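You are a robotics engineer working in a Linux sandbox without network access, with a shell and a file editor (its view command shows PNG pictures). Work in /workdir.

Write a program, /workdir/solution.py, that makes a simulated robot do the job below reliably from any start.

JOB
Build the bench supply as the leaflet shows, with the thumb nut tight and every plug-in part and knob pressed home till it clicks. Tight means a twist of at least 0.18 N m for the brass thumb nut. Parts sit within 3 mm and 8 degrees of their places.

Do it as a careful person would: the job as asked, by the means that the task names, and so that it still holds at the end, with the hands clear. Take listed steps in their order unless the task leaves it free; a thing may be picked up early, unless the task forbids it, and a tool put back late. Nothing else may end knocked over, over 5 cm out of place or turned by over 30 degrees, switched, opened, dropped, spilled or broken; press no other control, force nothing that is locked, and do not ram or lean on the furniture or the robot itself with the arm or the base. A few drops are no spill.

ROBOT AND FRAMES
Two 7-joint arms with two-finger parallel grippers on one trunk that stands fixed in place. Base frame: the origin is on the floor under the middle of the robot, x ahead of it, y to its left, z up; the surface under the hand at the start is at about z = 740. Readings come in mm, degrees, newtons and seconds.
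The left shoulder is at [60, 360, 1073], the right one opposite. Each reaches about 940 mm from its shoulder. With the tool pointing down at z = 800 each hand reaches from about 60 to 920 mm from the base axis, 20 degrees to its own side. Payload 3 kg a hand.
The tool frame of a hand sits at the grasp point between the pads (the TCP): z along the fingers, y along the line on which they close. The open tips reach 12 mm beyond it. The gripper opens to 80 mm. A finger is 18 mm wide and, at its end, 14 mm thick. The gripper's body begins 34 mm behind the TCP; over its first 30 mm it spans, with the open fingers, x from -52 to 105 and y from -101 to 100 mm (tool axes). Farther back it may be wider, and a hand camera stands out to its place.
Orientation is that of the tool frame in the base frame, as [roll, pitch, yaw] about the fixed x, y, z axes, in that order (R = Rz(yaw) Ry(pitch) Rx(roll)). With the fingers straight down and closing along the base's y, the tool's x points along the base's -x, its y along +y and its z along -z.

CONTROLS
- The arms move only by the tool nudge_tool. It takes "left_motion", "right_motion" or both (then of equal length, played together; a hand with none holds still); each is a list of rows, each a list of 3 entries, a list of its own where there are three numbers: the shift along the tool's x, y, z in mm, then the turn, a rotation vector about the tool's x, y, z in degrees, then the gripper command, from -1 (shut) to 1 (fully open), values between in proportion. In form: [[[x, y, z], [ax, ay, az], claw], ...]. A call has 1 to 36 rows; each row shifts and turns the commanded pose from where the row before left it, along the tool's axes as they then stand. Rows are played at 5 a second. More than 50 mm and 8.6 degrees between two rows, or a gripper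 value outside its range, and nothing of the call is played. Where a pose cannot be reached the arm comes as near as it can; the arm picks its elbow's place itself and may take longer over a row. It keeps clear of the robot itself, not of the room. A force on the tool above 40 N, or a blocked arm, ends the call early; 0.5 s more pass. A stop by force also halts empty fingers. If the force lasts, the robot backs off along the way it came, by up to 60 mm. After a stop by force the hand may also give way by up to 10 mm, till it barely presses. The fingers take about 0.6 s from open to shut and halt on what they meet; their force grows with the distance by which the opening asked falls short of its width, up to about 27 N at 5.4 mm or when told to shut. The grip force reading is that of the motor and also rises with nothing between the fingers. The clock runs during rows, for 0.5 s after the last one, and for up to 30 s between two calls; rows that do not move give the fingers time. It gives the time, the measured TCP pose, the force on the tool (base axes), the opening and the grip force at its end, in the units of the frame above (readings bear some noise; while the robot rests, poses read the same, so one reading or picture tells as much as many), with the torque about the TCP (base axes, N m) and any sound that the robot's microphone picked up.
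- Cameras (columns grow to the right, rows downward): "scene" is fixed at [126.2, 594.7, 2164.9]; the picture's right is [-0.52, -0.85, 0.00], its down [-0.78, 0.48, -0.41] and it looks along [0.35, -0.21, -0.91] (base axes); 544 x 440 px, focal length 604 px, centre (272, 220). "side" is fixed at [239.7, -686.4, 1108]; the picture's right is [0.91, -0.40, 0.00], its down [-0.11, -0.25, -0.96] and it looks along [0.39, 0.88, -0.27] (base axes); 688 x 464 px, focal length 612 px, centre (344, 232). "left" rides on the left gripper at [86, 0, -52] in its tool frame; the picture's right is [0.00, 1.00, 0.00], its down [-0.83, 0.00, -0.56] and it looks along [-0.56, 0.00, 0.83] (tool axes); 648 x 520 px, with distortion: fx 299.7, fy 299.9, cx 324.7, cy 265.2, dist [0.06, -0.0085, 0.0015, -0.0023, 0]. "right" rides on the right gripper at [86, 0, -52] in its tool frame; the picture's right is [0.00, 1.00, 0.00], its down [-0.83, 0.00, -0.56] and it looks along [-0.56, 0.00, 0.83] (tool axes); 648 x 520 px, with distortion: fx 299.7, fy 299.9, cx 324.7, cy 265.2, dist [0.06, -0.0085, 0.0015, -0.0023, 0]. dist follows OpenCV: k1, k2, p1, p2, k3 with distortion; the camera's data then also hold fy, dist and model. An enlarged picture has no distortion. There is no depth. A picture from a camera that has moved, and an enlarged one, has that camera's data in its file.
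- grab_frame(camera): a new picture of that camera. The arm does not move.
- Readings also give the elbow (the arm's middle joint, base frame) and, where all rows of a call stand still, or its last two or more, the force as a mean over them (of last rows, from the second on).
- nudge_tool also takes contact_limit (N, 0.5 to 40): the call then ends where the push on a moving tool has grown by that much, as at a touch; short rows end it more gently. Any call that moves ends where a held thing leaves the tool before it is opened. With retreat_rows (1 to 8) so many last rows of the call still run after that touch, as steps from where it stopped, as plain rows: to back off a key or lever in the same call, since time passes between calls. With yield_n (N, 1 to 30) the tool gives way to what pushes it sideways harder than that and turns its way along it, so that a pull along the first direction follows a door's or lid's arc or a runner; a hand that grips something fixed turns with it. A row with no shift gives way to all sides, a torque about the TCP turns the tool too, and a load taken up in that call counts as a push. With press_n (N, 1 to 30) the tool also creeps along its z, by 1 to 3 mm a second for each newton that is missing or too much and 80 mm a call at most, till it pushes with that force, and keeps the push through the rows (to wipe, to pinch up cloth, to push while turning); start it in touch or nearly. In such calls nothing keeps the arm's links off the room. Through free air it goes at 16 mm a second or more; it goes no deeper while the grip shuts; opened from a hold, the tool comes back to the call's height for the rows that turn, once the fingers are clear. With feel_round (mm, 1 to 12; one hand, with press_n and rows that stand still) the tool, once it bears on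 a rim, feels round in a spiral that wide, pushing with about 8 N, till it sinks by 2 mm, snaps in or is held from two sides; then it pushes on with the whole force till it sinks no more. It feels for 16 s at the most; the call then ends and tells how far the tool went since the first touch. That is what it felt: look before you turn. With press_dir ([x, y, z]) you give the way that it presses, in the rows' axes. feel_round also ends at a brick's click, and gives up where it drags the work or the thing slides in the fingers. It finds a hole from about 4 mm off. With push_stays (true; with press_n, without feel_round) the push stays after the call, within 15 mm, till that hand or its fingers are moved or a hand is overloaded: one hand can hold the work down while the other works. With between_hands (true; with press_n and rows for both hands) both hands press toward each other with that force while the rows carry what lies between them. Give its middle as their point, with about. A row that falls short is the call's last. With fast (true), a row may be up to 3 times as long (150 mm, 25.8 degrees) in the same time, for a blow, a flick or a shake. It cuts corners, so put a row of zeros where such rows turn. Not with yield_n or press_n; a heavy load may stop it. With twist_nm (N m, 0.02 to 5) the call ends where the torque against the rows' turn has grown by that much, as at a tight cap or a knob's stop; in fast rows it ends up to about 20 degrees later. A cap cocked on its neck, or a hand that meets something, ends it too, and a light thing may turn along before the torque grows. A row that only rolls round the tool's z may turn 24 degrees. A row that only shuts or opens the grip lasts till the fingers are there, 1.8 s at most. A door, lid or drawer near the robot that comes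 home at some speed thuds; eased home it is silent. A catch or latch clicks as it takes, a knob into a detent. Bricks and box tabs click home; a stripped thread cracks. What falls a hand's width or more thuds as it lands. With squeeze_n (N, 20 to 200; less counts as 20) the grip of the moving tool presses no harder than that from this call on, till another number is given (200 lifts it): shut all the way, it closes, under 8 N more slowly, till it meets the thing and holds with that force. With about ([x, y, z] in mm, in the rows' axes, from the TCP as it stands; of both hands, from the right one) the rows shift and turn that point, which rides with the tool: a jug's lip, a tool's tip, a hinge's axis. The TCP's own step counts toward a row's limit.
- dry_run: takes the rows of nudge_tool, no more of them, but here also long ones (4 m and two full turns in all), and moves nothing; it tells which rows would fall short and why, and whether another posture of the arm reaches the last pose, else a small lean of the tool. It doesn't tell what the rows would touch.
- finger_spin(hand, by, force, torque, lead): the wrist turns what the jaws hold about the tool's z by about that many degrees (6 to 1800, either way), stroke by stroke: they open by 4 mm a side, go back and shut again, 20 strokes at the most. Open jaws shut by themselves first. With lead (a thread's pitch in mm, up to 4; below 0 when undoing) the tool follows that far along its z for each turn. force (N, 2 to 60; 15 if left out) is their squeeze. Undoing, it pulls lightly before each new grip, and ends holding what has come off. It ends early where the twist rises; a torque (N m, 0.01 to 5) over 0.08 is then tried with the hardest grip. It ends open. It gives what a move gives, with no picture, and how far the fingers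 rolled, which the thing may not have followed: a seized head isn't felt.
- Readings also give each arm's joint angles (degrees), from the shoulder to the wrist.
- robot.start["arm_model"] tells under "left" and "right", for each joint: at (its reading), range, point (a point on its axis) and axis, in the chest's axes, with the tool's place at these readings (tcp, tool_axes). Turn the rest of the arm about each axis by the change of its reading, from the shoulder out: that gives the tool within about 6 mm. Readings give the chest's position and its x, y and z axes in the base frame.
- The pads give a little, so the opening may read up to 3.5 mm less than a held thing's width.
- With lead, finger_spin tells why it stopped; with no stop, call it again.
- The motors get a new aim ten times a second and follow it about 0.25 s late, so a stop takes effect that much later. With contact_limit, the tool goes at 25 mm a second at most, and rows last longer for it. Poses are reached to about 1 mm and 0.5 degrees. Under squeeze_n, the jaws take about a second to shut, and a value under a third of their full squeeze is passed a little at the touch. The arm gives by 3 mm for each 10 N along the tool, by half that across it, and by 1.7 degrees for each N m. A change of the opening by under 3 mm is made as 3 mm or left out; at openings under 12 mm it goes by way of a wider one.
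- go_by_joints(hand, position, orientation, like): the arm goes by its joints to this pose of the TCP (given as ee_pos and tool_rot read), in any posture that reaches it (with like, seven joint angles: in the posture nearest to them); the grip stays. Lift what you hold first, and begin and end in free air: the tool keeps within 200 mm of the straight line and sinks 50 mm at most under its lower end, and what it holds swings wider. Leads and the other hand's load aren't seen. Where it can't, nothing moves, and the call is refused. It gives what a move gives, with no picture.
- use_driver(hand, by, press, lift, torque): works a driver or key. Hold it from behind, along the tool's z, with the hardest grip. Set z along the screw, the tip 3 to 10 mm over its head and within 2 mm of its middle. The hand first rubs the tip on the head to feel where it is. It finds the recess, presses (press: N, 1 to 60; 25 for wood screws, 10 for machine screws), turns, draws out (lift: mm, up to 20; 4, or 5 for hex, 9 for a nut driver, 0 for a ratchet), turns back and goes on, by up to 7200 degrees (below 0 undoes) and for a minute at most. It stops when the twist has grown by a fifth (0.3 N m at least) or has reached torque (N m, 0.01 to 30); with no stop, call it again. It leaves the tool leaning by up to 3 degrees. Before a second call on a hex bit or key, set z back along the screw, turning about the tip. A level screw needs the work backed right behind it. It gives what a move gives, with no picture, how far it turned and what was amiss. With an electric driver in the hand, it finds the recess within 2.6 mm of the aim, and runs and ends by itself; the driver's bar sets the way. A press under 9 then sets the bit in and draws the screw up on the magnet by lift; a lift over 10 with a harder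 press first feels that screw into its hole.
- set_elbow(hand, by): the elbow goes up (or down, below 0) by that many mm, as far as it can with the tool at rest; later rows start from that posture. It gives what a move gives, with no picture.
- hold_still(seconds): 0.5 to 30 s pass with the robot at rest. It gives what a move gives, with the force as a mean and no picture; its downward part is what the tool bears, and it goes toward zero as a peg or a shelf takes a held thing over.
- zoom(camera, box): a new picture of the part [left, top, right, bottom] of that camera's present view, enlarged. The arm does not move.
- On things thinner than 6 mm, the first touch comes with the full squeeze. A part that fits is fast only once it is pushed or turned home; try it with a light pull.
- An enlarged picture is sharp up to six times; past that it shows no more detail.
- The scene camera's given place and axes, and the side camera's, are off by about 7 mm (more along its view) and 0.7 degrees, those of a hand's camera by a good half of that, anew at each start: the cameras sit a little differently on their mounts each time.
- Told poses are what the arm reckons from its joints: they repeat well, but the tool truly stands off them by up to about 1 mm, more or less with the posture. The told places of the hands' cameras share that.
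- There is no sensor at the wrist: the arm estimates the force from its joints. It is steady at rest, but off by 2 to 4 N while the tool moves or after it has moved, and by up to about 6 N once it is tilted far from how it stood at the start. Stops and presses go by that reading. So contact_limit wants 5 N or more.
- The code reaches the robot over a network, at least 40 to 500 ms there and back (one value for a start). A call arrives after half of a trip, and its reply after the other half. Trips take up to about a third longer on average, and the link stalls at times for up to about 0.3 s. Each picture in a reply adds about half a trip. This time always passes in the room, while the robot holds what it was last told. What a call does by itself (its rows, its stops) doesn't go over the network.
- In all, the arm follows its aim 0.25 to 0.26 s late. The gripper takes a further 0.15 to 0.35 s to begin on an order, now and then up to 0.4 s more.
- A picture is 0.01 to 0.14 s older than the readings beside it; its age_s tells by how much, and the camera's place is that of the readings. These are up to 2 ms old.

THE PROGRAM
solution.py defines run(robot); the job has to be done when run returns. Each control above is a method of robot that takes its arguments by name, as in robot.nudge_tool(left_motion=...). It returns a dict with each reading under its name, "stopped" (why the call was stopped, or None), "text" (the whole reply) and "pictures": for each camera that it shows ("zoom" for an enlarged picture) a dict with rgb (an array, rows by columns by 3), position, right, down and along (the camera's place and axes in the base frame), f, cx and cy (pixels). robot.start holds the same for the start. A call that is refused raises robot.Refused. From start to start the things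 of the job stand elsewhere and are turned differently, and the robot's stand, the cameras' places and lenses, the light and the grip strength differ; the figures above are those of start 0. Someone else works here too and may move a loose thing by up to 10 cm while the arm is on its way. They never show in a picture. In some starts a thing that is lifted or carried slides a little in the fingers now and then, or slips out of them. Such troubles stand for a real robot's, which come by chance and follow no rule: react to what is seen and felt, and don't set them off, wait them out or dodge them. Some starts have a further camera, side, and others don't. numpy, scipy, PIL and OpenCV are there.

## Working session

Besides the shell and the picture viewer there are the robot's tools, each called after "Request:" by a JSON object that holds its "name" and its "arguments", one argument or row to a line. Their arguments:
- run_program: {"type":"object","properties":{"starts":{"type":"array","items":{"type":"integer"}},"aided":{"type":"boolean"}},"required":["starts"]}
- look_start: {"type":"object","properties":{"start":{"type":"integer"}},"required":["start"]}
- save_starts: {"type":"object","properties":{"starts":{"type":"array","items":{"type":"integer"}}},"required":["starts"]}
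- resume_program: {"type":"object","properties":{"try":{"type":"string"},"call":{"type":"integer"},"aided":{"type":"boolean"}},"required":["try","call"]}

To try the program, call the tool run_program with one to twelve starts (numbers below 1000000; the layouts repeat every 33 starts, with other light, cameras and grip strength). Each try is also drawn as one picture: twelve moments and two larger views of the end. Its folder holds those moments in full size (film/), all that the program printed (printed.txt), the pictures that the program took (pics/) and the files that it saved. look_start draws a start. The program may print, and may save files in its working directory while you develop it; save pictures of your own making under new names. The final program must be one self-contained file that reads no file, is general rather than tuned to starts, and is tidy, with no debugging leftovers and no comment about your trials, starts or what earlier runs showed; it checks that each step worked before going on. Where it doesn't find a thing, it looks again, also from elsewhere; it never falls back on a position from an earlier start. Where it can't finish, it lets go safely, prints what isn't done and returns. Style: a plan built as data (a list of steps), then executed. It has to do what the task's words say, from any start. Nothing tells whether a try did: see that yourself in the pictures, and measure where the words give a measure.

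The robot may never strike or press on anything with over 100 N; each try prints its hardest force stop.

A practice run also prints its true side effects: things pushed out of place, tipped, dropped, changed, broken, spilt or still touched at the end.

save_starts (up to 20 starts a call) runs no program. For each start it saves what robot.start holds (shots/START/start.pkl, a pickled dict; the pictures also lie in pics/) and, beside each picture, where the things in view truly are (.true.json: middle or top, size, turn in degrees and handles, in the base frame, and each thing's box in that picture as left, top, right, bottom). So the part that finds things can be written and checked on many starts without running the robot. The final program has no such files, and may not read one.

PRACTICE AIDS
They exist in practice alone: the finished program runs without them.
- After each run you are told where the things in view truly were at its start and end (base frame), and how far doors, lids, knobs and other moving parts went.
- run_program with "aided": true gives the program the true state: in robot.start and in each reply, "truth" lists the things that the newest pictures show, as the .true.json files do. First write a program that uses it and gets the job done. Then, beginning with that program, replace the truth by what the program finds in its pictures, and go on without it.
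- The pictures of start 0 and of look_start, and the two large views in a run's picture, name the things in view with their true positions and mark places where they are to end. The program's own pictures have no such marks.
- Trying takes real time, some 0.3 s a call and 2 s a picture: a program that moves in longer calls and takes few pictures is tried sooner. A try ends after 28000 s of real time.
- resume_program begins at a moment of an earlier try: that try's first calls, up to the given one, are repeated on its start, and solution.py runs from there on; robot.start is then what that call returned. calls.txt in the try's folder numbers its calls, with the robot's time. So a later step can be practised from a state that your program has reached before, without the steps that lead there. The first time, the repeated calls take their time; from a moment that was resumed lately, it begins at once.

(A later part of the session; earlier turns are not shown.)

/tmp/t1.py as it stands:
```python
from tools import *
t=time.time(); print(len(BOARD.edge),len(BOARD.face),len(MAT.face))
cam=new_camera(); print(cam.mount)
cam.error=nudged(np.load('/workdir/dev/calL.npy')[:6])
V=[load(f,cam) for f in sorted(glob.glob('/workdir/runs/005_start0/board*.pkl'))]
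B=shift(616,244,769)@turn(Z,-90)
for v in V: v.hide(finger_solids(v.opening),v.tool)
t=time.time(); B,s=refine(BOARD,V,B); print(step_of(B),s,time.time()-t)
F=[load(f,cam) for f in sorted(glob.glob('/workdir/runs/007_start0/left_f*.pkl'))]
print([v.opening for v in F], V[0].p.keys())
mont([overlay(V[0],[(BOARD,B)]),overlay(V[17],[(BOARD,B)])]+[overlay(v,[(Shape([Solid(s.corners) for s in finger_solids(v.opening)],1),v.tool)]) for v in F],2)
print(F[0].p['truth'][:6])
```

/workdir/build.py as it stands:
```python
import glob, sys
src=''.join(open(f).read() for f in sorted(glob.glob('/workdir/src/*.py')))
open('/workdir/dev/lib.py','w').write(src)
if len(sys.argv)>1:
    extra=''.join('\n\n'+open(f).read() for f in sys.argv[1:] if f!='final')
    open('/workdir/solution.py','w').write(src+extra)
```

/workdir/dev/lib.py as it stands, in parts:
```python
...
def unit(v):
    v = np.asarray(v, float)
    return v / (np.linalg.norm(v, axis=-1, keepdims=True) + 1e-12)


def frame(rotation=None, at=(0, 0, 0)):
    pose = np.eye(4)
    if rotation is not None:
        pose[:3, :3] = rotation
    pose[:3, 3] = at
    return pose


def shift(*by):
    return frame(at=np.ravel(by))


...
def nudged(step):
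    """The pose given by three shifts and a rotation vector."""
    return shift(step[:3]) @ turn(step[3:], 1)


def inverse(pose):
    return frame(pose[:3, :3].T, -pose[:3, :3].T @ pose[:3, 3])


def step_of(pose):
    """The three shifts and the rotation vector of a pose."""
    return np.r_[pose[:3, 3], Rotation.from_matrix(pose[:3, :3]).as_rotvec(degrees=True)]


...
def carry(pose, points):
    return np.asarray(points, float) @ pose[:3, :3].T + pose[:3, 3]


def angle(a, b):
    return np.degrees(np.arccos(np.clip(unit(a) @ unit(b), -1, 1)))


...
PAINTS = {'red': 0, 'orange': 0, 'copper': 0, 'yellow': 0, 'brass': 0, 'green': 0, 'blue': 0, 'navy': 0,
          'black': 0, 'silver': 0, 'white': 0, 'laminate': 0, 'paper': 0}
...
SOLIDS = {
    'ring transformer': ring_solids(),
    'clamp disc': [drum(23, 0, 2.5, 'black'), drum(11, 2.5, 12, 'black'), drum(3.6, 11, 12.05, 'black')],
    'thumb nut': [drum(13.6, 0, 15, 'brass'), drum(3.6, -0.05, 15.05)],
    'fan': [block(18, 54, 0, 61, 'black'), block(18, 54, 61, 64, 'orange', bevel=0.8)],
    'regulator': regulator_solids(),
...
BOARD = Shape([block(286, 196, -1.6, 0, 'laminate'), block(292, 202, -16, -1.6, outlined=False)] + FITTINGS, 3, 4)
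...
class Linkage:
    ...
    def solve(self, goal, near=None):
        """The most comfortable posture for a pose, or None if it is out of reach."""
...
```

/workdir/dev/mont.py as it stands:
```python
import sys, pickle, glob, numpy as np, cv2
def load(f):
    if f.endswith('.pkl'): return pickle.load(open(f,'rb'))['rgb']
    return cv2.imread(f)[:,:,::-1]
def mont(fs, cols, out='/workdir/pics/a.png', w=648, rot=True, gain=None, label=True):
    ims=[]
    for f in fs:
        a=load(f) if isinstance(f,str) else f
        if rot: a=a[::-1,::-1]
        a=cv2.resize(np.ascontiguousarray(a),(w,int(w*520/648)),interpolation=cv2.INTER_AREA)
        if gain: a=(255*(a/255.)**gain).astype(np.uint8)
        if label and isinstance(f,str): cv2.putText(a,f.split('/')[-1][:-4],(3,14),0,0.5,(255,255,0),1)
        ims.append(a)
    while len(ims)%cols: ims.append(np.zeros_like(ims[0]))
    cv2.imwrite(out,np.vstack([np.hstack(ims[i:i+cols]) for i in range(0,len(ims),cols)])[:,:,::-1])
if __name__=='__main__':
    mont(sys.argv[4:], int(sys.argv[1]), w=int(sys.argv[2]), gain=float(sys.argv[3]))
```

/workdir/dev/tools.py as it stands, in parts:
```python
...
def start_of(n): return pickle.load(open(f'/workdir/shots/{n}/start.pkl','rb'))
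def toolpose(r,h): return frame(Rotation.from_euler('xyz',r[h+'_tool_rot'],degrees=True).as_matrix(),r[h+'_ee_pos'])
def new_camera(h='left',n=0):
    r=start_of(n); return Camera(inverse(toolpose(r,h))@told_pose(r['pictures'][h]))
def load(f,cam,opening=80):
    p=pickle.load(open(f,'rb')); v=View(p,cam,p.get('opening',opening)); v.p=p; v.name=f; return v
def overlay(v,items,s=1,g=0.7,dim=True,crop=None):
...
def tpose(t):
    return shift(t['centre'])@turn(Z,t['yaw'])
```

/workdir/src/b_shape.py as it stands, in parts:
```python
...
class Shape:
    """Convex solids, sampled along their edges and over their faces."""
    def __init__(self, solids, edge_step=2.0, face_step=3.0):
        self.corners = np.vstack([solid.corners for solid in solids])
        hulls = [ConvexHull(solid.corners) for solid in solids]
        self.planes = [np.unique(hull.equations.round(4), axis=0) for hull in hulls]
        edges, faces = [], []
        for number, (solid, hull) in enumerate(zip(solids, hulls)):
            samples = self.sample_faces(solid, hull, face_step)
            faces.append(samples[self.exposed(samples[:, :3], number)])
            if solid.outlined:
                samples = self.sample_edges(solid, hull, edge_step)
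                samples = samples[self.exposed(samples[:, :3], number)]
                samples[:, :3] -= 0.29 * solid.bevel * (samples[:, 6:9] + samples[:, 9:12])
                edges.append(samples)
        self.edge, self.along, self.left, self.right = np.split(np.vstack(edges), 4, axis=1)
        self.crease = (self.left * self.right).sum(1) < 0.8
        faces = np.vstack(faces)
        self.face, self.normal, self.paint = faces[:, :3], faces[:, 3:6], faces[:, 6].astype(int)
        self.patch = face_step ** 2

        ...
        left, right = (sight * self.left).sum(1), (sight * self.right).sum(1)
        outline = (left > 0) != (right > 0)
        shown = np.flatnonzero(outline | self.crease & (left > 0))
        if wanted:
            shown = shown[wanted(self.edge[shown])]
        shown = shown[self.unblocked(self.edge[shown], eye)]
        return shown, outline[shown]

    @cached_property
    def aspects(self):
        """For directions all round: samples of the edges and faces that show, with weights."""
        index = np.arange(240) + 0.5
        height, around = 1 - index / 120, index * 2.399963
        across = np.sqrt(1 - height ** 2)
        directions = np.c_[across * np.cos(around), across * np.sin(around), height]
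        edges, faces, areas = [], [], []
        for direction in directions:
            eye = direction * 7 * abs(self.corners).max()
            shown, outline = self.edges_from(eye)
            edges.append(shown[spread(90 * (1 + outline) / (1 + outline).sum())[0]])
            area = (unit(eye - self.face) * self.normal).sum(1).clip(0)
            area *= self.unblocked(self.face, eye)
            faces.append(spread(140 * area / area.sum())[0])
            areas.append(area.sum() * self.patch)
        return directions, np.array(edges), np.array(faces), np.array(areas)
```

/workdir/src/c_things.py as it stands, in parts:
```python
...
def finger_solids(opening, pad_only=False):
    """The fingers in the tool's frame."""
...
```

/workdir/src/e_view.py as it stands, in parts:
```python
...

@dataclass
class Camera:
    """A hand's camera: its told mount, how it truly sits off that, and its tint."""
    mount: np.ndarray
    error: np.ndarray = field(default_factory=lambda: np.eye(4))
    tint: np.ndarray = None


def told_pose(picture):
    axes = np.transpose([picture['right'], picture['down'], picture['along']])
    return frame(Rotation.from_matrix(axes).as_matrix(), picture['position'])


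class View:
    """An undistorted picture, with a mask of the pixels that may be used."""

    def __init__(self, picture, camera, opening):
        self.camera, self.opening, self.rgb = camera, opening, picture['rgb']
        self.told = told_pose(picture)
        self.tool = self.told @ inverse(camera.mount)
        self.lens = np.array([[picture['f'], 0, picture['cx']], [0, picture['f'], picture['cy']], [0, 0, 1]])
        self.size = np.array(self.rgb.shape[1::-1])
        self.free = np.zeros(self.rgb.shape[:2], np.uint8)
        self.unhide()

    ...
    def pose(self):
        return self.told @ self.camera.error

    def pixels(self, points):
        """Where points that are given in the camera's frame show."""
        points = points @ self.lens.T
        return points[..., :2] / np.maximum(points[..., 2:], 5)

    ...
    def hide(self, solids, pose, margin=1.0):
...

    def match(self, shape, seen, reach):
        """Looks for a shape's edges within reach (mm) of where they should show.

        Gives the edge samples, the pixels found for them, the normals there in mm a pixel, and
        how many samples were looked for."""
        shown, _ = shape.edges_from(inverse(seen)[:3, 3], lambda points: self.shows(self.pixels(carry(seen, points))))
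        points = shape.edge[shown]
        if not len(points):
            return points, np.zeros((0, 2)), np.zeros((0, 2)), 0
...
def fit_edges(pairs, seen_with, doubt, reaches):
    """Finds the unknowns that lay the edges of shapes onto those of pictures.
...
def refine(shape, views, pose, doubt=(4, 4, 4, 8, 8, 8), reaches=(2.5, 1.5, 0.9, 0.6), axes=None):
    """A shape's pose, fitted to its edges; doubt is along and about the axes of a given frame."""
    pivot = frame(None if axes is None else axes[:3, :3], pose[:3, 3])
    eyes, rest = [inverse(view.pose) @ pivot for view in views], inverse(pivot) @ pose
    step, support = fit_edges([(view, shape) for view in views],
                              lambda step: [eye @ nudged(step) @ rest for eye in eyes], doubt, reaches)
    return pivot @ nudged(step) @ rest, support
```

View /workdir/pics/a.png

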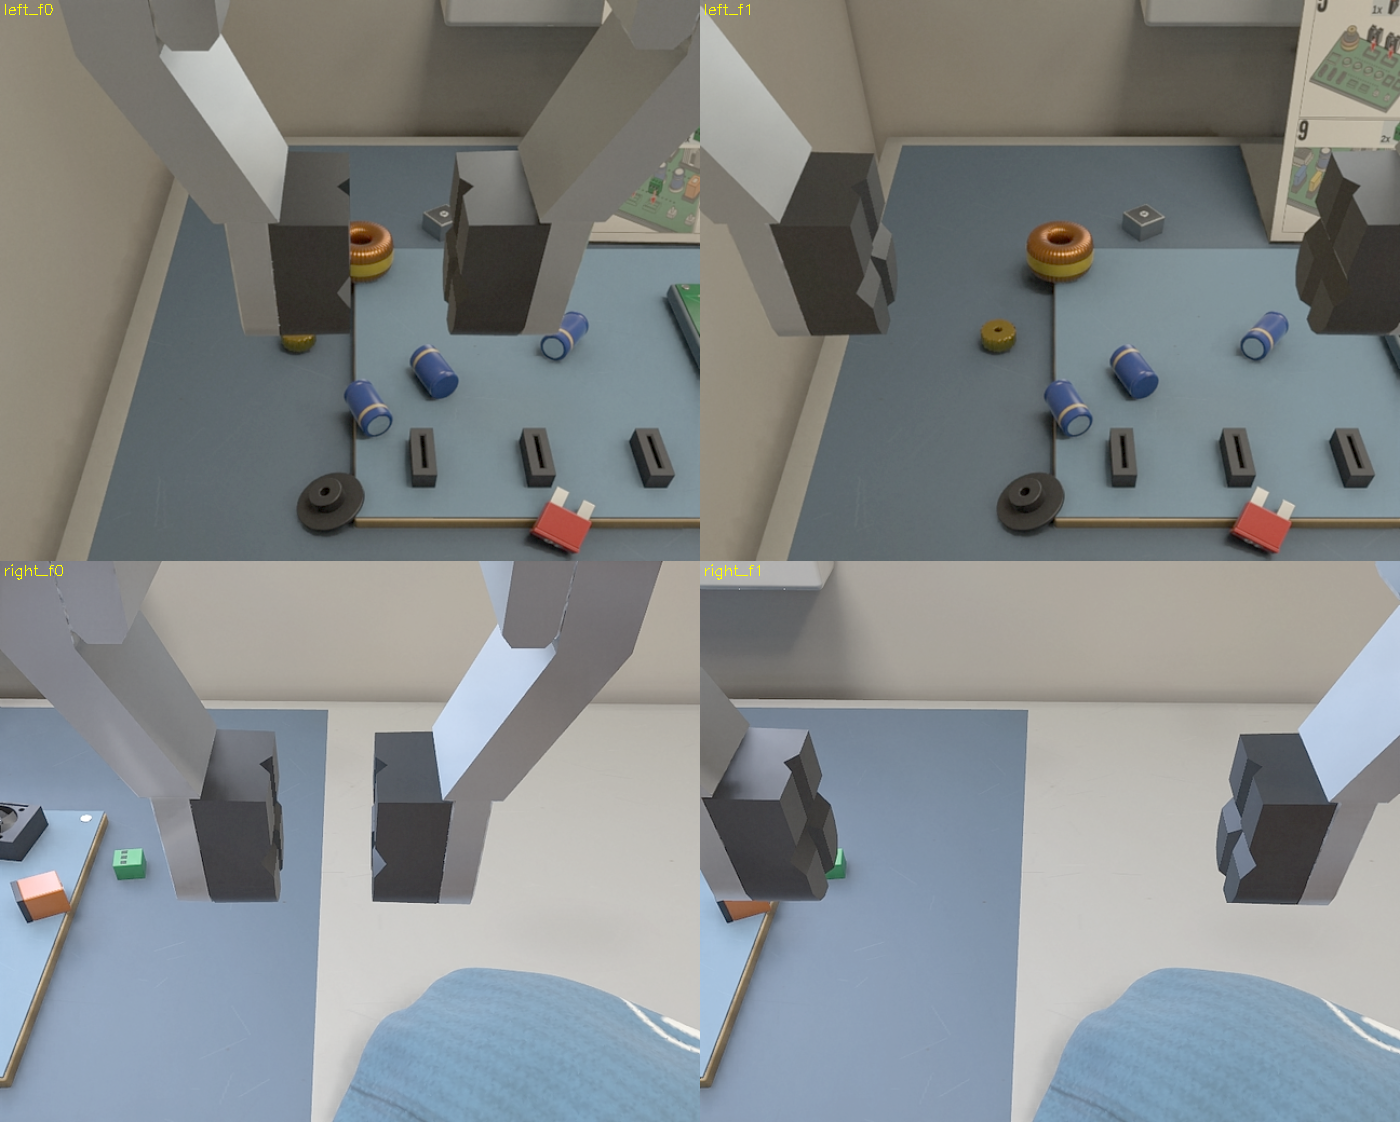

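```bash
cd /workdir/dev; rm -f ../pics/a.png; mv /tmp/t1.py t.py; python3 t.py
```

```text
2384 9861 31886
[[ -0.    -0.83  -0.56  86.  ]
 [  1.    -0.     0.     0.7 ]
 [ -0.    -0.56   0.83 -53.  ]
 [  0.     0.     0.     1.  ]]
[616.21 245.41 769.5    0.08  -0.02 -89.95] 0.8505168786021406 0.8321754932403564
[14.0, 59.8] dict_keys(['position', 'right', 'down', 'along', 'f', 'cx', 'cy', 'age_s', 'rgb', 'tool', 'open', 'truth'])
[{'name': 'supply chassis', 'centre': [616.0, 244.0, 786.0], 'size': [292.0, 202.0, 68.0], 'yaw': -90.0, 'tilt': 0, 'foot_top_z': [752.0, 820.0]}, {'name': 'ring transformer', 'centre': [762.0, 639.0, 766.0], 'size': [56.0, 56.0, 28.0], 'yaw': -91.0, 'tilt': 0, 'foot_top_z': [752.0, 780.0]}, {'name': 'clamp disc', 'centre': [507.0, 661.0, 753.0], 'size': [46.0, 46.0, 12.0], 'yaw': -36.0, 'tilt': 18, 'foot_top_z': [737.0, 769.0]}, {'name': 'brass thumb nut', 'centre': [673.0, 688.0, 747.0], 'size': [28.0, 28.0, 15.0], 'yaw': -153.0, 'tilt': 0, 'foot_top_z': [740.0, 755.0]}, {'name': 'finned regulator', 'centre': [746.0, 296.0, 763.0], 'size': [40.0, 22.0, 40.0], 'yaw': 84.0, 'tilt': 90, 'foot_top_z': [752.0, 774.0]}, {'name': 'finned regulator', 'centre': [442.0, -42.0, 751.0], 'size': [40.0, 22.0, 40.0], 'yaw': -120.0, 'tilt': 90, 'foot_top_z': [740.0, 762.0]}]
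```

View /workdir/pics/a.png

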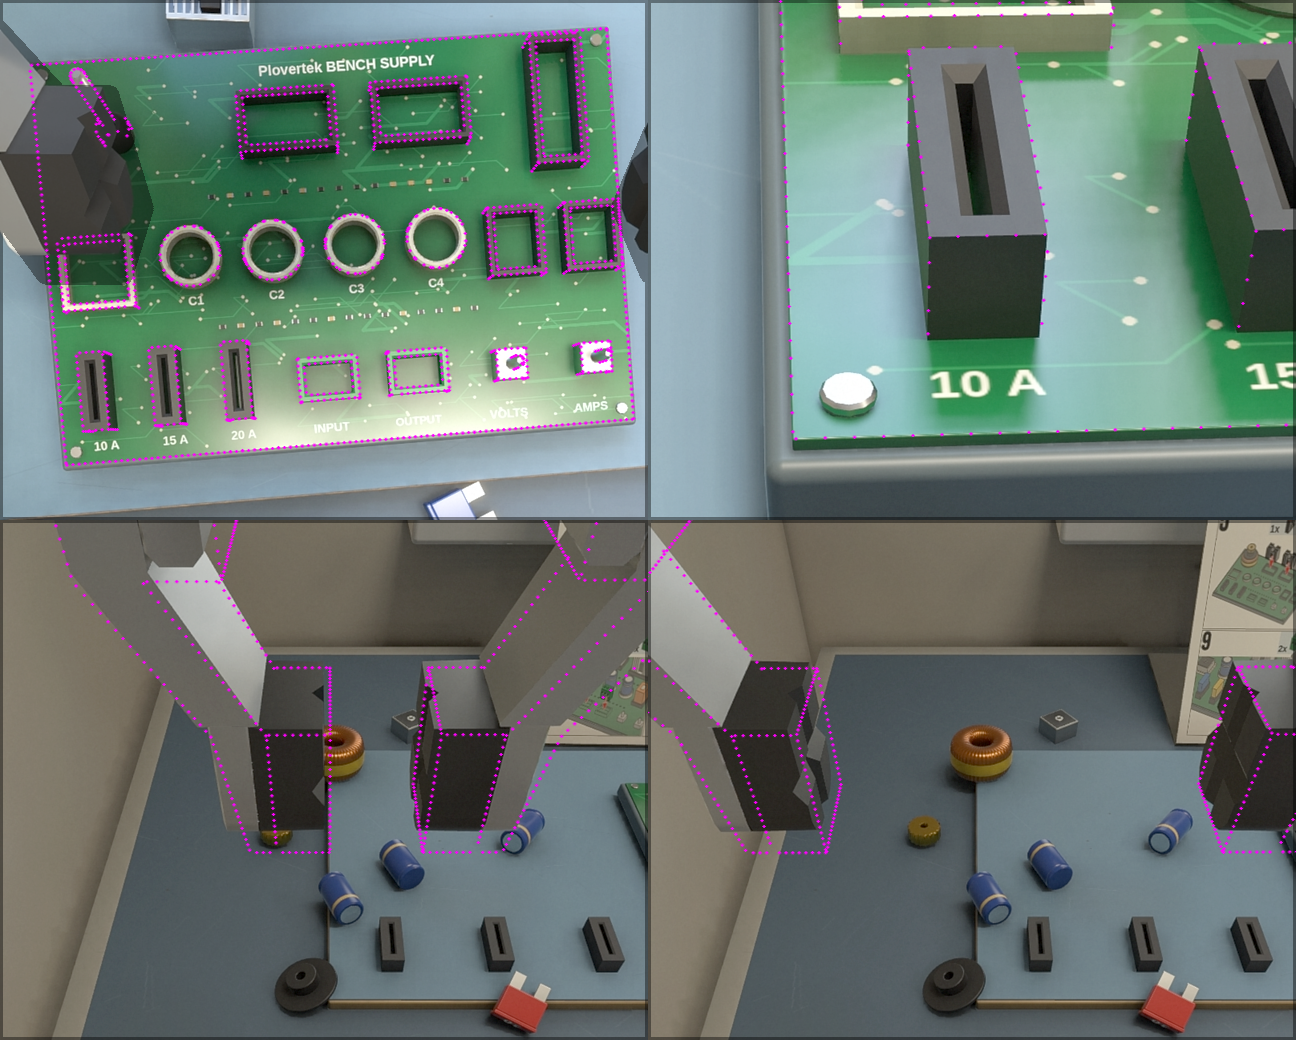

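```bash
cd /workdir/dev; cat > t.py <<'E'
from tools import *
for n in (0,1,5,6):
  for h in('left','right'):
    r=start_of(n); m0=inverse(toolpose(r,h))@told_pose(r['pictures'][h])
    M=[]
    for f in sorted(glob.glob(f'/workdir/runs/007_start{n}/{h}_*.pkl')):
        p=pickle.load(open(f,'rb')); M.append(step_of(inverse(m0)@inverse(p['tool'])@told_pose(p)))
    M=np.array(M); print(n,h,m0[:3,3],M.mean(0),M.std(0))
print(np.array([inverse(pickle.load(open(f,'rb'))['tool'])@told_pose(pickle.load(open(f,'rb'))) for f in sorted(glob.glob('/workdir/runs/007_start0/left_*.pkl'))])[:,:3,3])
print(np.degrees(np.arctan2(m0[0,2],m0[2,2])))
E
python3 t.py
```

```text
0 left [ 86.    0.7 -53. ] [-0.24 -0.2  -0.38  0.02 -0.02  0.03] [0.56 0.35 0.19 0.05 0.04 0.04]
0 right [ 86.2   0.2 -51.1] [-0.02  0.11 -0.11 -0.01  0.    0.01] [0.14 0.2  0.22 0.02 0.04 0.04]
1 left [ 87.    0.5 -53.3] [-0.27 -0.21 -0.01  0.   -0.01  0.01] [0.53 0.58 0.28 0.1  0.06 0.02]
1 right [ 86.3   0.2 -51.1] [-0.15  0.06  0.04  0.02 -0.03 -0.  ] [0.16 0.13 0.13 0.07 0.03 0.06]
5 left [ 86.7  -0.7 -53.5] [ 0.19 -0.22 -0.04 -0.04  0.01  0.  ] [0.55 0.52 0.23 0.04 0.02 0.02]
5 right [ 86.6  -0.1 -50.9] [ 0.19  0.02 -0.1  -0.03 -0.01 -0.03] [0.08 0.2  0.19 0.03 0.01 0.03]
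6 left [ 85.6  -0.7 -53.4] [ 0.37 -0.45 -0.47  0.01  0.    0.03] [0.61 0.5  0.27 0.03 0.04 0.03]
6 right [ 86.6   -0.25 -51.  ] [ 0.13  0.11  0.06 -0.   -0.   -0.04] [0.3  0.31 0.15 0.02 0.04 0.04]
[[ 85.82   0.64 -53.35]
 [ 85.95  -0.16 -53.35]
 [ 87.45   0.36 -53.15]
 [ 86.4   -1.04 -53.25]
 [ 86.4    0.87 -53.1 ]
 [ 86.4    0.87 -53.1 ]
 [ 86.32   0.94 -53.15]
 [ 86.34   0.83 -53.27]
 [ 86.25   0.61 -53.11]
 [ 86.57   0.6  -53.16]
 [ 86.3    0.49 -53.17]]
-34.22878539633003
```

```bash
cd /workdir; python3 - <<'E'
p='src/e_view.py'; s=open(p).read()
a=s.index('@dataclass\nclass Camera'); b=s.index('class View')
s=s[:a]+'''@dataclass
class Camera:
    """A hand's camera: its pose in the tool's frame, and the tint of the bench in its pictures."""
    mount: np.ndarray
    tint: np.ndarray = None


'''+s[b:]
s=s.replace('''    def __init__(self, picture, camera, opening):
        self.camera, self.opening, self.rgb = camera, opening, picture['rgb']
        self.told = told_pose(picture)
        self.tool = self.told @ inverse(camera.mount)
''','''    def __init__(self, picture, camera, tool, opening):
        self.camera, self.tool, self.opening, self.rgb = camera, tool, opening, picture['rgb']
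''').replace('return self.told @ self.camera.error','return self.tool @ self.camera.mount')
open(p,'w').write(s)
p='dev/tools.py'; s=open(p).read()
s=s.replace("def new_camera","def told_pose(p): return frame(Rotation.from_matrix(np.transpose([p['right'],p['down'],p['along']])).as_matrix(),p['position'])\ndef new_camera")
s=s.replace("v=View(p,cam,p.get('opening',opening))","v=View(p,cam,p['tool'] if isinstance(p['tool'],np.ndarray) else frame(*p['tool']),p.get('opening',opening))")
s+='''
def fit_params(make,par,free,cases,reaches=(1.2,0.8,0.5,0.4),doubt=(3,3,3,5,5,5),step=1.0):
    """cases: list of [views, pose]; fits shape parameters and the poses"""
    from scipy.spatial import cKDTree
    for reach in reaches:
        S=Shape(make(par),step,6); Sd=[Shape(make({**par,k:par[k]+0.05}),step,30) for k in free]
        trees=[cKDTree(np.c_[s.edge,abs(s.along)*3,(s.left+s.right)*2]) for s in Sd]; t0=cKDTree(S.edge)
        R=[];J=[]
        for ci,c in enumerate(cases):
            for v in c[0]:
                seen=inverse(v.pose)@c[1]; P,px,nm,n=v.match(S,seen,reach)
                if not len(P): continue
                f=lambda Q,T=seen:((v.pixels(carry(T,Q))-px)*nm).sum(1)
                r=f(P); j=np.zeros((len(r),len(free)+6*len(cases))); i0=t0.query(P)[1]
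                for k,(s,t) in enumerate(zip(Sd,trees)):
                    i=t.query(np.c_[P,abs(S.along[i0])*3,(S.left+S.right)[i0]*2])[1]; d=s.edge[i]-P; d-=s.along[i]*(d*s.along[i]).sum(1)[:,None]
                    d[np.linalg.norm(d,axis=1)>0.12]=0; j[:,k]=(f(P+d)-r)/0.05
                for k in range(6): j[:,len(free)+6*ci+k]=(f(P,seen@nudged(np.eye(6)[k]*0.01))-r)/0.01
                R.append(r);J.append(j)
        R=np.concatenate(R);J=np.vstack(J);dx=np.zeros(J.shape[1]); pri=np.r_[np.full(len(free),1.),np.tile(np.array(doubt,float)**-2,len(cases))]
        for _ in range(8):
            w=3/(1+((R+J@dx)/(0.25*reach+0.03))**2); dx=-np.linalg.solve(J.T*w@J+np.diag(pri),J.T*w@R)
        for k,d in zip(free,dx): par[k]=par[k]+d
        for ci,c in enumerate(cases): c[1]=c[1]@nudged(dx[len(free)+6*ci:][:6])
    print({k:round(float(v),2) for k,v in par.items()},'med %.3f'%np.median(abs(R+J@dx)),len(R))
    return par
'''
open(p,'w').write(s)
E
python3 build.py; cd dev; python3 -c "
import pickle;print(pickle.load(open('/workdir/runs/005_start0/board00.pkl','rb'))['tool'],pickle.load(open('/workdir/runs/005_start0/board00.pkl','rb'))['open'])"
cat > t.py <<'E'
from tools import *
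out={}
for n in (0,1,5,6):
  for h in('left','right'):
    cam=new_camera(h,n); m0=cam.mount
    V=[load(f,cam) for f in sorted(glob.glob(f'/workdir/runs/007_start{n}/{h}_[bs]*.pkl'))]
    for v in V: v.hide(finger_solids(v.opening),v.tool,6)
    B=tpose(V[0].p['truth'][0]); B[2,3]=768
    t=time.time()
    for zd in (5,0.01):
        x,s=fit_edges([(v,BOARD) for v in V],lambda x:[inverse(v.tool@m0@nudged(x[:6]))@B@nudged(x[6:]) for v in V],[8,8,8,1,1,1,5,5,zd,.01,.01,3],(10,7,5,3,2,1,.7,.5))
        print(n,h,len(V),x[:6],x[6:9],x[11].round(2),round(s,2),round(time.time()-t,1))
    out[n,h]=m0@nudged(x[:6])
pickle.dump(out,open('mounts.pkl','wb'))
E
python3 t.py
```

```text
{'left': (array([560.2, 248.8, 980.6]), array([[-0.81095492,  0.07885831, -0.5797702 ],
       [ 0.0823738 ,  0.99639462,  0.02030557],
       [ 0.57928117, -0.03129097, -0.81452698]])), 'right': (array([ 449.9, -249.7, 1019.8]), array([[-1.00000000e+00,  1.22464680e-16, -1.49975978e-32],
       [ 1.22464680e-16,  1.00000000e+00, -1.22464680e-16],
       [ 0.00000000e+00, -1.22464680e-16, -1.00000000e+00]]))} {'left': 79.9, 'right': 79.9}
0 left 9 [12.1   2.52  2.21  0.18 -1.21 -0.18] [-0.11 -0.    3.28] -0.23 0.55 1.1
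0 left 9 [12.71  0.99  5.92  0.16 -1.29 -0.22] [-0.3  -0.15  0.  ] -0.21 0.56 2.2
0 right 6 [ 3.28 -0.88 -0.41  0.07  0.1   0.  ] [-0.35 -0.49 -2.7 ] -0.14 0.8 0.7
0 right 6 [ 2.54  0.86 -2.49  0.07  0.15 -0.09] [-0.02 -0.09 -0.  ] -0.05 0.79 1.4
1 left 9 [ 0.89 -3.68  5.6   0.21  0.   -0.35] [-0.43 -0.11 -3.79] -0.03 0.72 1.1
1 left 9 [ 0.78 -2.17  2.    0.27  0.02 -0.32] [-0.44 -0.27  0.  ] -0.02 0.78 2.2
1 right 6 [ 3.22  2.99  1.14  0.22  0.43 -0.34] [0.7  0.87 2.31] -0.03 0.78 0.7
1 right 6 [ 3.79  1.42  2.94  0.2   0.39 -0.28] [0.45 0.58 0.  ] -0.1 0.79 1.4
5 left 9 [-1.66  1.47 -0.89 -0.42  0.12  0.09] [ 0.41 -0.22 -0.61] -0.29 0.88 1.2
5 left 9 [-1.66  1.75 -1.45 -0.41  0.11  0.09] [ 0.38 -0.22 -0.  ] -0.29 0.88 2.3
5 right 6 [ 4.08  1.7  -0.57  0.42  0.19 -0.34] [-0.21  0.09  2.17] -0.1 0.79 0.6
5 right 6 [ 4.8   0.26  0.97  0.42  0.1  -0.22] [ 0.01 -0.06  0.  ] -0.25 0.79 1.2
6 left 9 [-2.17  0.56  0.24 -0.13 -0.33  0.12] [ 0.05 -0.08  1.26] 0.01 0.74 1.1
6 left 9 [-2.25 -0.1   1.37 -0.15 -0.32  0.12] [ 0.01 -0.17  0.  ] 0.02 0.74 2.1
6 right 7 [-6.6  -3.31  3.27 -0.17  0.43  0.06] [-0.5  -0.45 -4.89] 0.08 0.62 0.8
6 right 7 [-6.76  0.47 -1.14  0.03  0.42 -0.12] [-0.21 -0.21 -0.  ] 0.12 0.62 1.7
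```

```bash
cd /workdir; python3 - <<'E'
p='src/e_view.py'; s=open(p).read()
s=s.replace('''    def match(self, shape, seen, reach):''','''    @cached_property
    def strokes(self):
        """How plainly an edge runs through each pixel: cosine and sine of twice its normal's angle."""
        across, down = (cv2.Sobel(self.tones, cv2.CV_32F, *order, scale=1 / 8) for order in ((1, 0), (0, 1)))
        xx, yy, xy = (across ** 2).sum(2), (down ** 2).sum(2), (across * down).sum(2)
        strokes = np.dstack([xx - yy, 2 * xy]) / (xx + yy + 0.012 ** 2)[..., None]
        return (127 * cv2.GaussianBlur(strokes, (0, 0), 1.0)).astype(np.int8)

    @cached_property
    def evidence(self):
        return np.zeros(self.rgb.shape[:2]+(len(PAINTS)+1,),np.int8)

    def judge(self, shape, poses):
        """For each pose of a shape: sums of colour and edge evidence, their counts, and its area."""
        directions, edges, faces, areas = shape.aspects
        seen = (inverse(self.pose) @ poses).astype(np.float32)
        eyes = -np.einsum('nij,ni->nj', seen[:, :3, :3], seen[:, :3, 3]) - shape.middle
        aspect = (eyes @ directions.T).argmax(1)
        lens = self.lens.astype(np.float32) @ seen[:, :3]

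        def locate(points):
            spots = lens[:, :, :3] @ points.transpose(0, 2, 1) + lens[:, :, 3:]
            spots = spots[:, :2] / np.maximum(spots[:, 2:], 5)
            column, row = (np.clip(spots[:, k] + 0.5, 0, self.size[k] - 1).astype(np.int32) for k in (0, 1))
            index = row * self.size[0] + column
            return spots, index, self.free.ravel()[index].astype(np.float32)

        chosen = faces[aspect]
        _, index, painted = locate(shape.face[chosen])
        colour = self.evidence.ravel()[index * self.evidence.shape[2] + shape.paint[chosen]] * painted
        chosen = edges[aspect]
        spots, index, outlined = locate(shape.edge[chosen])
        run = lens[:, :, :3] @ shape.along[chosen].transpose(0, 2, 1)
        x, y = (run[:, k] - spots[:, k] * run[:, 2] for k in (0, 1))
        strokes = self.strokes.reshape(-1, 2)[index]
        edge = (strokes[..., 0] * (y * y - x * x) - strokes[..., 1] * (2 * x * y)) / (x * x + y * y + 1e-3)
        return np.array([colour.mean(1) / 127, (edge * outlined).mean(1) / 127,
                         painted.mean(1), outlined.mean(1), areas[aspect]])

    def match(self, shape, seen, reach):''')
s+='''

def likeness(shape, views, poses):
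    """How well the pictures bear out each pose, from -1 to 1, and the area that this rests on."""
    colour, edge, painted, outlined, area = sum(view.judge(shape, poses) for view in views)
    return (colour / (painted + 0.15) + edge / (outlined + 0.15)) / 2, area / len(views)


def jittered(poses, spread, random, axes=None):
    """Poses shifted and turned at random about their own origins, along the axes of a frame."""
    axes = np.eye(3) if axes is None else axes[:3, :3]
    steps = random.normal(size=(len(poses), 6)) * spread
    moved = poses.copy()
    moved[:, :3, :3] = Rotation.from_rotvec(steps[:, 3:] @ axes.T, degrees=True).as_matrix() @ poses[:, :3, :3]
    moved[:, :3, 3] += steps[:, :3] @ axes.T
    return moved


def climb(merit, seeds, spread, keep=10, settle=None, axes=None, apart=None):
    """Improves the best unlike ones of many poses by random trials; gives them, the best first."""
    random = np.random.default_rng(0)
    settle = settle or (lambda poses: poses)
    seeds = settle(np.array(seeds))
    scores = np.concatenate([merit(seeds[k:k + 2000]) for k in range(0, len(seeds), 2000)])
    chosen = []
    for index in np.argsort(-scores)[:600]:
        if len(chosen) < keep and not (apart and chosen and not apart(seeds[index], seeds[chosen])):
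            chosen.append(index)
    poses, scores = seeds[chosen], scores[chosen]
    for scale in (1, 1, 0.7, 0.7, 0.5, 0.4, 0.3, 0.2, 0.15):
        used = random.random((len(poses) * 30, 6)) < 0.6
        trials = settle(jittered(np.repeat(poses, 30, axis=0), scale * used * spread, random, axes))
        trial_scores = merit(trials).reshape(len(poses), 30)
        best = trial_scores.argmax(1)
        better = trial_scores.max(1) > scores
        poses[better] = trials.reshape(-1, 30, 4, 4)[better, best[better]]
        scores = np.maximum(scores, trial_scores.max(1))
    order = np.argsort(-scores)
    return poses[order], scores[order]
'''
open(p,'w').write(s)
p='src/b_shape.py'; s=open(p).read()
s=s.replace('''        self.edge, self.along, self.left, self.right = np.split(np.vstack(edges), 4, axis=1)''','''        self.edge, self.along, self.left, self.right = np.split(np.vstack(edges).astype(np.float32), 4, axis=1)''')
s=s.replace("faces = np.vstack(faces)\n","faces = np.vstack(faces).astype(np.float32)\n")
s=s.replace('''        self.corners = np.vstack([solid.corners for solid in solids])
''','''        self.solids = solids
        self.corners = np.vstack([solid.corners for solid in solids])
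        self.middle = (self.corners.min(0) + self.corners.max(0)) / 2
        self.size = np.ptp(self.corners, axis=0)
''')
s=s.replace("eye = direction * 7 * abs(self.corners).max()","eye = self.middle + direction * 4 * self.size.max()")
open(p,'w').write(s)
p='dev/tools.py'; s=open(p).read()
s=s.replace("v=View(p,cam,p['tool'] if isinstance(p['tool'],np.ndarray) else frame(*p['tool']),p.get('opening',opening))",
"""h=p.get('hand') or min(p['tool'],key=lambda h:np.linalg.norm(p['tool'][h][0]-p['position']))
    cam=cam[h] if isinstance(cam,dict) else cam
    v=View(p,cam,p['tool'] if isinstance(p['tool'],np.ndarray) else frame(*p['tool'][h][::-1]),p['opening'] if 'opening' in p else p['open'][h]); v.hand=h""").replace("'rb')); h=p.get","'rb'))\n    h=p.get")
s+='''
def centred(solids):
    c=np.vstack([s.corners for s in solids]); return [s.moved(shift(0,0,-c[:,2].max()/2)) for s in solids]
'''
open(p,'w').write(s)
E
python3 build.py; cd dev; cat > t.py <<'E'
from tools import *
M=pickle.load(open('mounts.pkl','rb')); cams={}
for h,pat,cal in(('left','board*','calL'),('right','rboard*','calR')):
    cam=new_camera(h,0); m0=cam.mount@nudged(np.load(cal+'.npy')[:6])
    cam.mount=m0
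    V=[load(f,cam) for f in sorted(glob.glob(f'/workdir/runs/007_start0/{h}_[bs]*.pkl')+glob.glob(f'/workdir/runs/005_start0/{pat}.pkl'))]
    for v in V: v.hide(finger_solids(v.opening),v.tool,2)
    B=tpose(V[0].p['truth'][0]); B[2,3]=768
    for zd in (5,0.01):
        x,s=fit_edges([(v,BOARD) for v in V],lambda x:[inverse(v.tool@m0@nudged(x[:6]))@B@nudged(x[6:]) for v in V],[8,8,8,1,1,1,5,5,zd,.01,.01,3],(3,2,1,.7,.5))
        print(h,len(V),x[:6],x[6:9],x[11].round(2),round(s,2))
    M[0,h]=cam.mount=m0@nudged(x[:6]); cams[h]=cam
    print(np.array([np.r_[step_of(inverse(B)@r[0])[[0,1,2,5]],r[1]] for v in V[::2] for r in [refine(BOARD,[v],B,(3,3,3,.05,.05,1))]]))
pickle.dump(M,open('mounts.pkl','wb'))
cases={}
T=V[0].p['truth']; rs=Rotation.random(2500,random_state=1).as_matrix()
for f,k in dict(ring='ring transformer',disc='clamp disc',nut='thumb nut',rect='rectifier',cap='capacitor',rfuse='red fuse',bfuse='blue fuse',reg='regulator',fan='fan',relay='relay',term='terminal',knob='red knob').items():
    W=[load(f'/workdir/runs/005_start0/{f}{i}.pkl',cams) for i in range(3)]
    for v in W: v.hide(finger_solids(v.opening),v.tool)
    D=[carry(frame(v.pose[:3,:3]),unit(np.linalg.inv(v.lens)@[324,260,1])) for v in W]
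    c=np.linalg.solve(sum(np.eye(3)-np.outer(d,d) for d in D),sum((np.eye(3)-np.outer(d,d))@v.pose[:3,3] for d,v in zip(D,W)))
    print(f,c,min((np.linalg.norm(c-t['centre']).round(),t['name'],t['centre']) for t in T))
    cases[f]=(k,c)
pickle.dump(cases,open('cases.pkl','wb'))
E
python3 t.py
```

```text
left 28 [-1.19 -0.67  0.72  0.09  0.02  0.04] [-0.3  -0.17  0.23] 0.04 0.84
left 28 [-1.18 -0.8   0.94  0.08  0.01  0.04] [-0.3  -0.18  0.01] 0.04 0.84
[[-0.27 -0.05 -0.49  0.06  0.88]
 [-0.5  -0.18  0.17  0.02  0.88]
 [ 0.23  0.02  0.23 -0.03  0.97]
 [-0.32 -0.17 -0.04 -0.01  0.9 ]
 [-0.48 -0.33  0.08  0.11  0.88]
 [-0.3  -0.14 -0.09  0.09  0.82]
 [-0.49 -0.07  0.28  0.1   0.92]
 [-0.15 -0.17  0.1   0.03  0.8 ]
 [-0.28 -0.15  0.27  0.1   0.93]
 [-0.7  -0.54  0.46  0.03  0.99]
 [-0.26 -0.14 -0.42  0.03  0.92]
 [-0.36 -0.16  0.18  0.06  0.83]
 [-0.24 -0.08 -0.17  0.06  0.86]
 [ 0.26 -0.37 -0.91  0.08  0.84]]
right 9 [-0.06 -2.14  2.14 -0.02  0.04  0.13] [-0.29 -0.13 -1.36] -0.03 0.79
right 9 [-0.46 -0.91  1.03  0.05  0.08  0.09] [-0.17 -0.08 -0.01] 0.03 0.8
[[-0.54 -0.09  0.57  0.08  0.84]
 [-0.24 -0.24 -0.04  0.11  0.83]
 [-0.62  0.05 -0.37  0.03  0.85]
 [ 1.03 -1.3   0.33  0.44  0.71]
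 [ 2.81 -0.99  1.44  0.17  0.68]]
ring [761.4  644.94 764.45] (np.float64(6.0), 'ring transformer', [762.0, 639.0, 766.0])
disc [506.04 666.93 751.67] (np.float64(6.0), 'clamp disc', [507.0, 661.0, 753.0])
nut [671.94 693.93 745.37] (np.float64(6.0), 'brass thumb nut', [673.0, 688.0, 747.0])
rect [838.04 566.36 746.81] (np.float64(6.0), 'square rectifier', [839.0, 561.0, 748.0])
cap [653.4  491.97 761.31] (np.float64(6.0), 'blue capacitor', [655.0, 486.0, 763.0])
rfuse [485.64 520.65 752.76] (np.float64(7.0), 'red blade fuse', [487.0, 514.0, 755.0])
bfuse [469.83 193.76 743.04] (np.float64(7.0), 'blue blade fuse', [472.0, 187.0, 745.0])
reg [441.57 -39.43 750.13] (np.float64(3.0), 'finned regulator', [442.0, -42.0, 751.0])
fan [670.58 -45.27 759.77] (np.float64(3.0), 'fan cassette', [671.0, -48.0, 761.0])
relay [ 793.68 -185.46  748.69] (np.float64(3.0), 'orange relay', [793.0, -188.0, 750.0])
term [ 800.62 -122.45  748.87] (np.float64(66.0), 'orange relay', [793.0, -188.0, 750.0])
knob [ 580.97 -107.5   758.75] (np.float64(108.0), 'fan cassette', [671.0, -48.0, 761.0])
```

```bash
cd /workdir/dev; cat > t.py <<'E'
from tools import *
M=pickle.load(open('mounts.pkl','rb')); cams={h:Camera(M[0,h]) for h in('left','right')}
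cases=pickle.load(open('cases.pkl','rb')); rs=Rotation.random(6000,random_state=1).as_matrix()
C=dict(ring=(762,639,766),disc=(507,661,753),nut=(673,688,747),rect=(839,561,748),cap=(655,486,763),rfuse=(487,514,755),bfuse=(472,187,745),reg=(442,-42,751),fan=(671,-48,761),relay=(793,-188,750),knob=(581,-110,760))
cases['term2']=cases['term']; ims=[]; out={}
for f,(k,_) in cases.items():
    W=[load(f'/workdir/runs/005_start0/{f.strip("2")}{i}.pkl',cams) for i in range(3)]
    for v in W: v.hide(finger_solids(v.opening),v.tool)
    if f.startswith('term'):
        px={'term':[(385,270),(265,255),(410,170)],'term2':[(125,90),(285,95),(75,212)]}[f]
        D=[carry(frame(v.pose[:3,:3]),unit(np.linalg.inv(v.lens)@[648-p[0]*648/520,520-p[1]*648/520,1])) for v,p in zip(W,px)]
        C[f]=np.linalg.solve(sum(np.eye(3)-np.outer(d,d) for d in D),sum((np.eye(3)-np.outer(d,d))@v.pose[:3,3] for d,v in zip(D,W)))
    S=Shape(centred(SOLIDS[k]),1,2); t=time.time(); S.aspects; t1=time.time()
    small=[]
    for v in W:
        p=dict(v.p); p['rgb']=cv2.resize(p['rgb'],None,fx=.25,fy=.25,interpolation=cv2.INTER_AREA); p['f']/=4; p['cx']=(p['cx']+.5)/4-.5; p['cy']=(p['cy']+.5)/4-.5
        small.append(View(p,v.camera,v.tool,v.opening))
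    P,sc=climb(lambda P:likeness(S,small,P)[0],[frame(r,C[f]) for r in rs],[1.5,1.5,1.5,6,6,6],keep=24)
    t2=time.time()
    best=max((refine(S,W,p) for p in P[:8]),key=lambda r:r[1]); out[f]=(k,best[0])
    print(f,best[0][:3,3],best[0][:3,2],round(best[1],2),sc[0].round(2),'t %.1f %.1f %.1f'%(t1-t,t2-t1,time.time()-t2))
    ims.append(overlay(W[1],[(S,best[0])],crop=(best[0][:3,3],S.size.max()*.75)))
pickle.dump(out,open('poses0.pkl','wb'))
mont(ims[:12],4,w=400)
E
rm -f ../pics/a.png; python3 t.py
```

```text
ring [761.32 639.44 767.39] [ 0.02  0.01 -1.  ] 0.69 0.41 t 2.2 0.4 0.4
disc [506.7  661.13 753.21] [-0.01  0.31  0.95] 0.87 0.33 t 0.4 0.4 0.3
nut [672.7  688.12 746.89] [-0.   -0.04  1.  ] 0.63 0.34 t 0.2 0.3 0.2
rect [838.77 561.26 748.44] [ 0.01 -0.01  1.  ] 0.91 0.39 t 0.2 0.3 0.3
cap [654.84 485.37 763.65] [-0.79  0.61 -0.02] 0.71 0.33 t 0.4 0.3 0.3
rfuse [487.22 513.64 755.66] [-0.77  0.46 -0.44] 0.59 0.28 t 0.2 0.3 0.3
bfuse [473.11 186.49 744.46] [-0.38  0.92  0.04] 0.62 0.29 t 0.2 0.3 0.3
reg [442.36 -42.17 751.09] [-0.86  0.51 -0.  ] 0.89 0.35 t 2.9 0.4 1.2
fan [670.9  -48.76 760.96] [ 0.38 -0.93 -0.  ] 0.97 0.41 t 0.4 0.4 0.3
relay [ 792.61 -188.69  750.62] [ 0.72 -0.7   0.  ] 0.91 0.4 t 0.2 0.4 0.3
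term [ 778.51 -133.18  759.29] [-0.32 -0.95  0.  ] 0.67 0.24 t 0.4 0.4 0.3
knob [ 580.24 -111.01  759.27] [ 0.39  0.76 -0.51] 0.27 0.1 t 0.2 0.4 0.1
term2 [ 830.82 -103.76  747.38] [-0.64 -0.77 -0.04] 0.61 0.25 t 0.4 0.5 0.3
```

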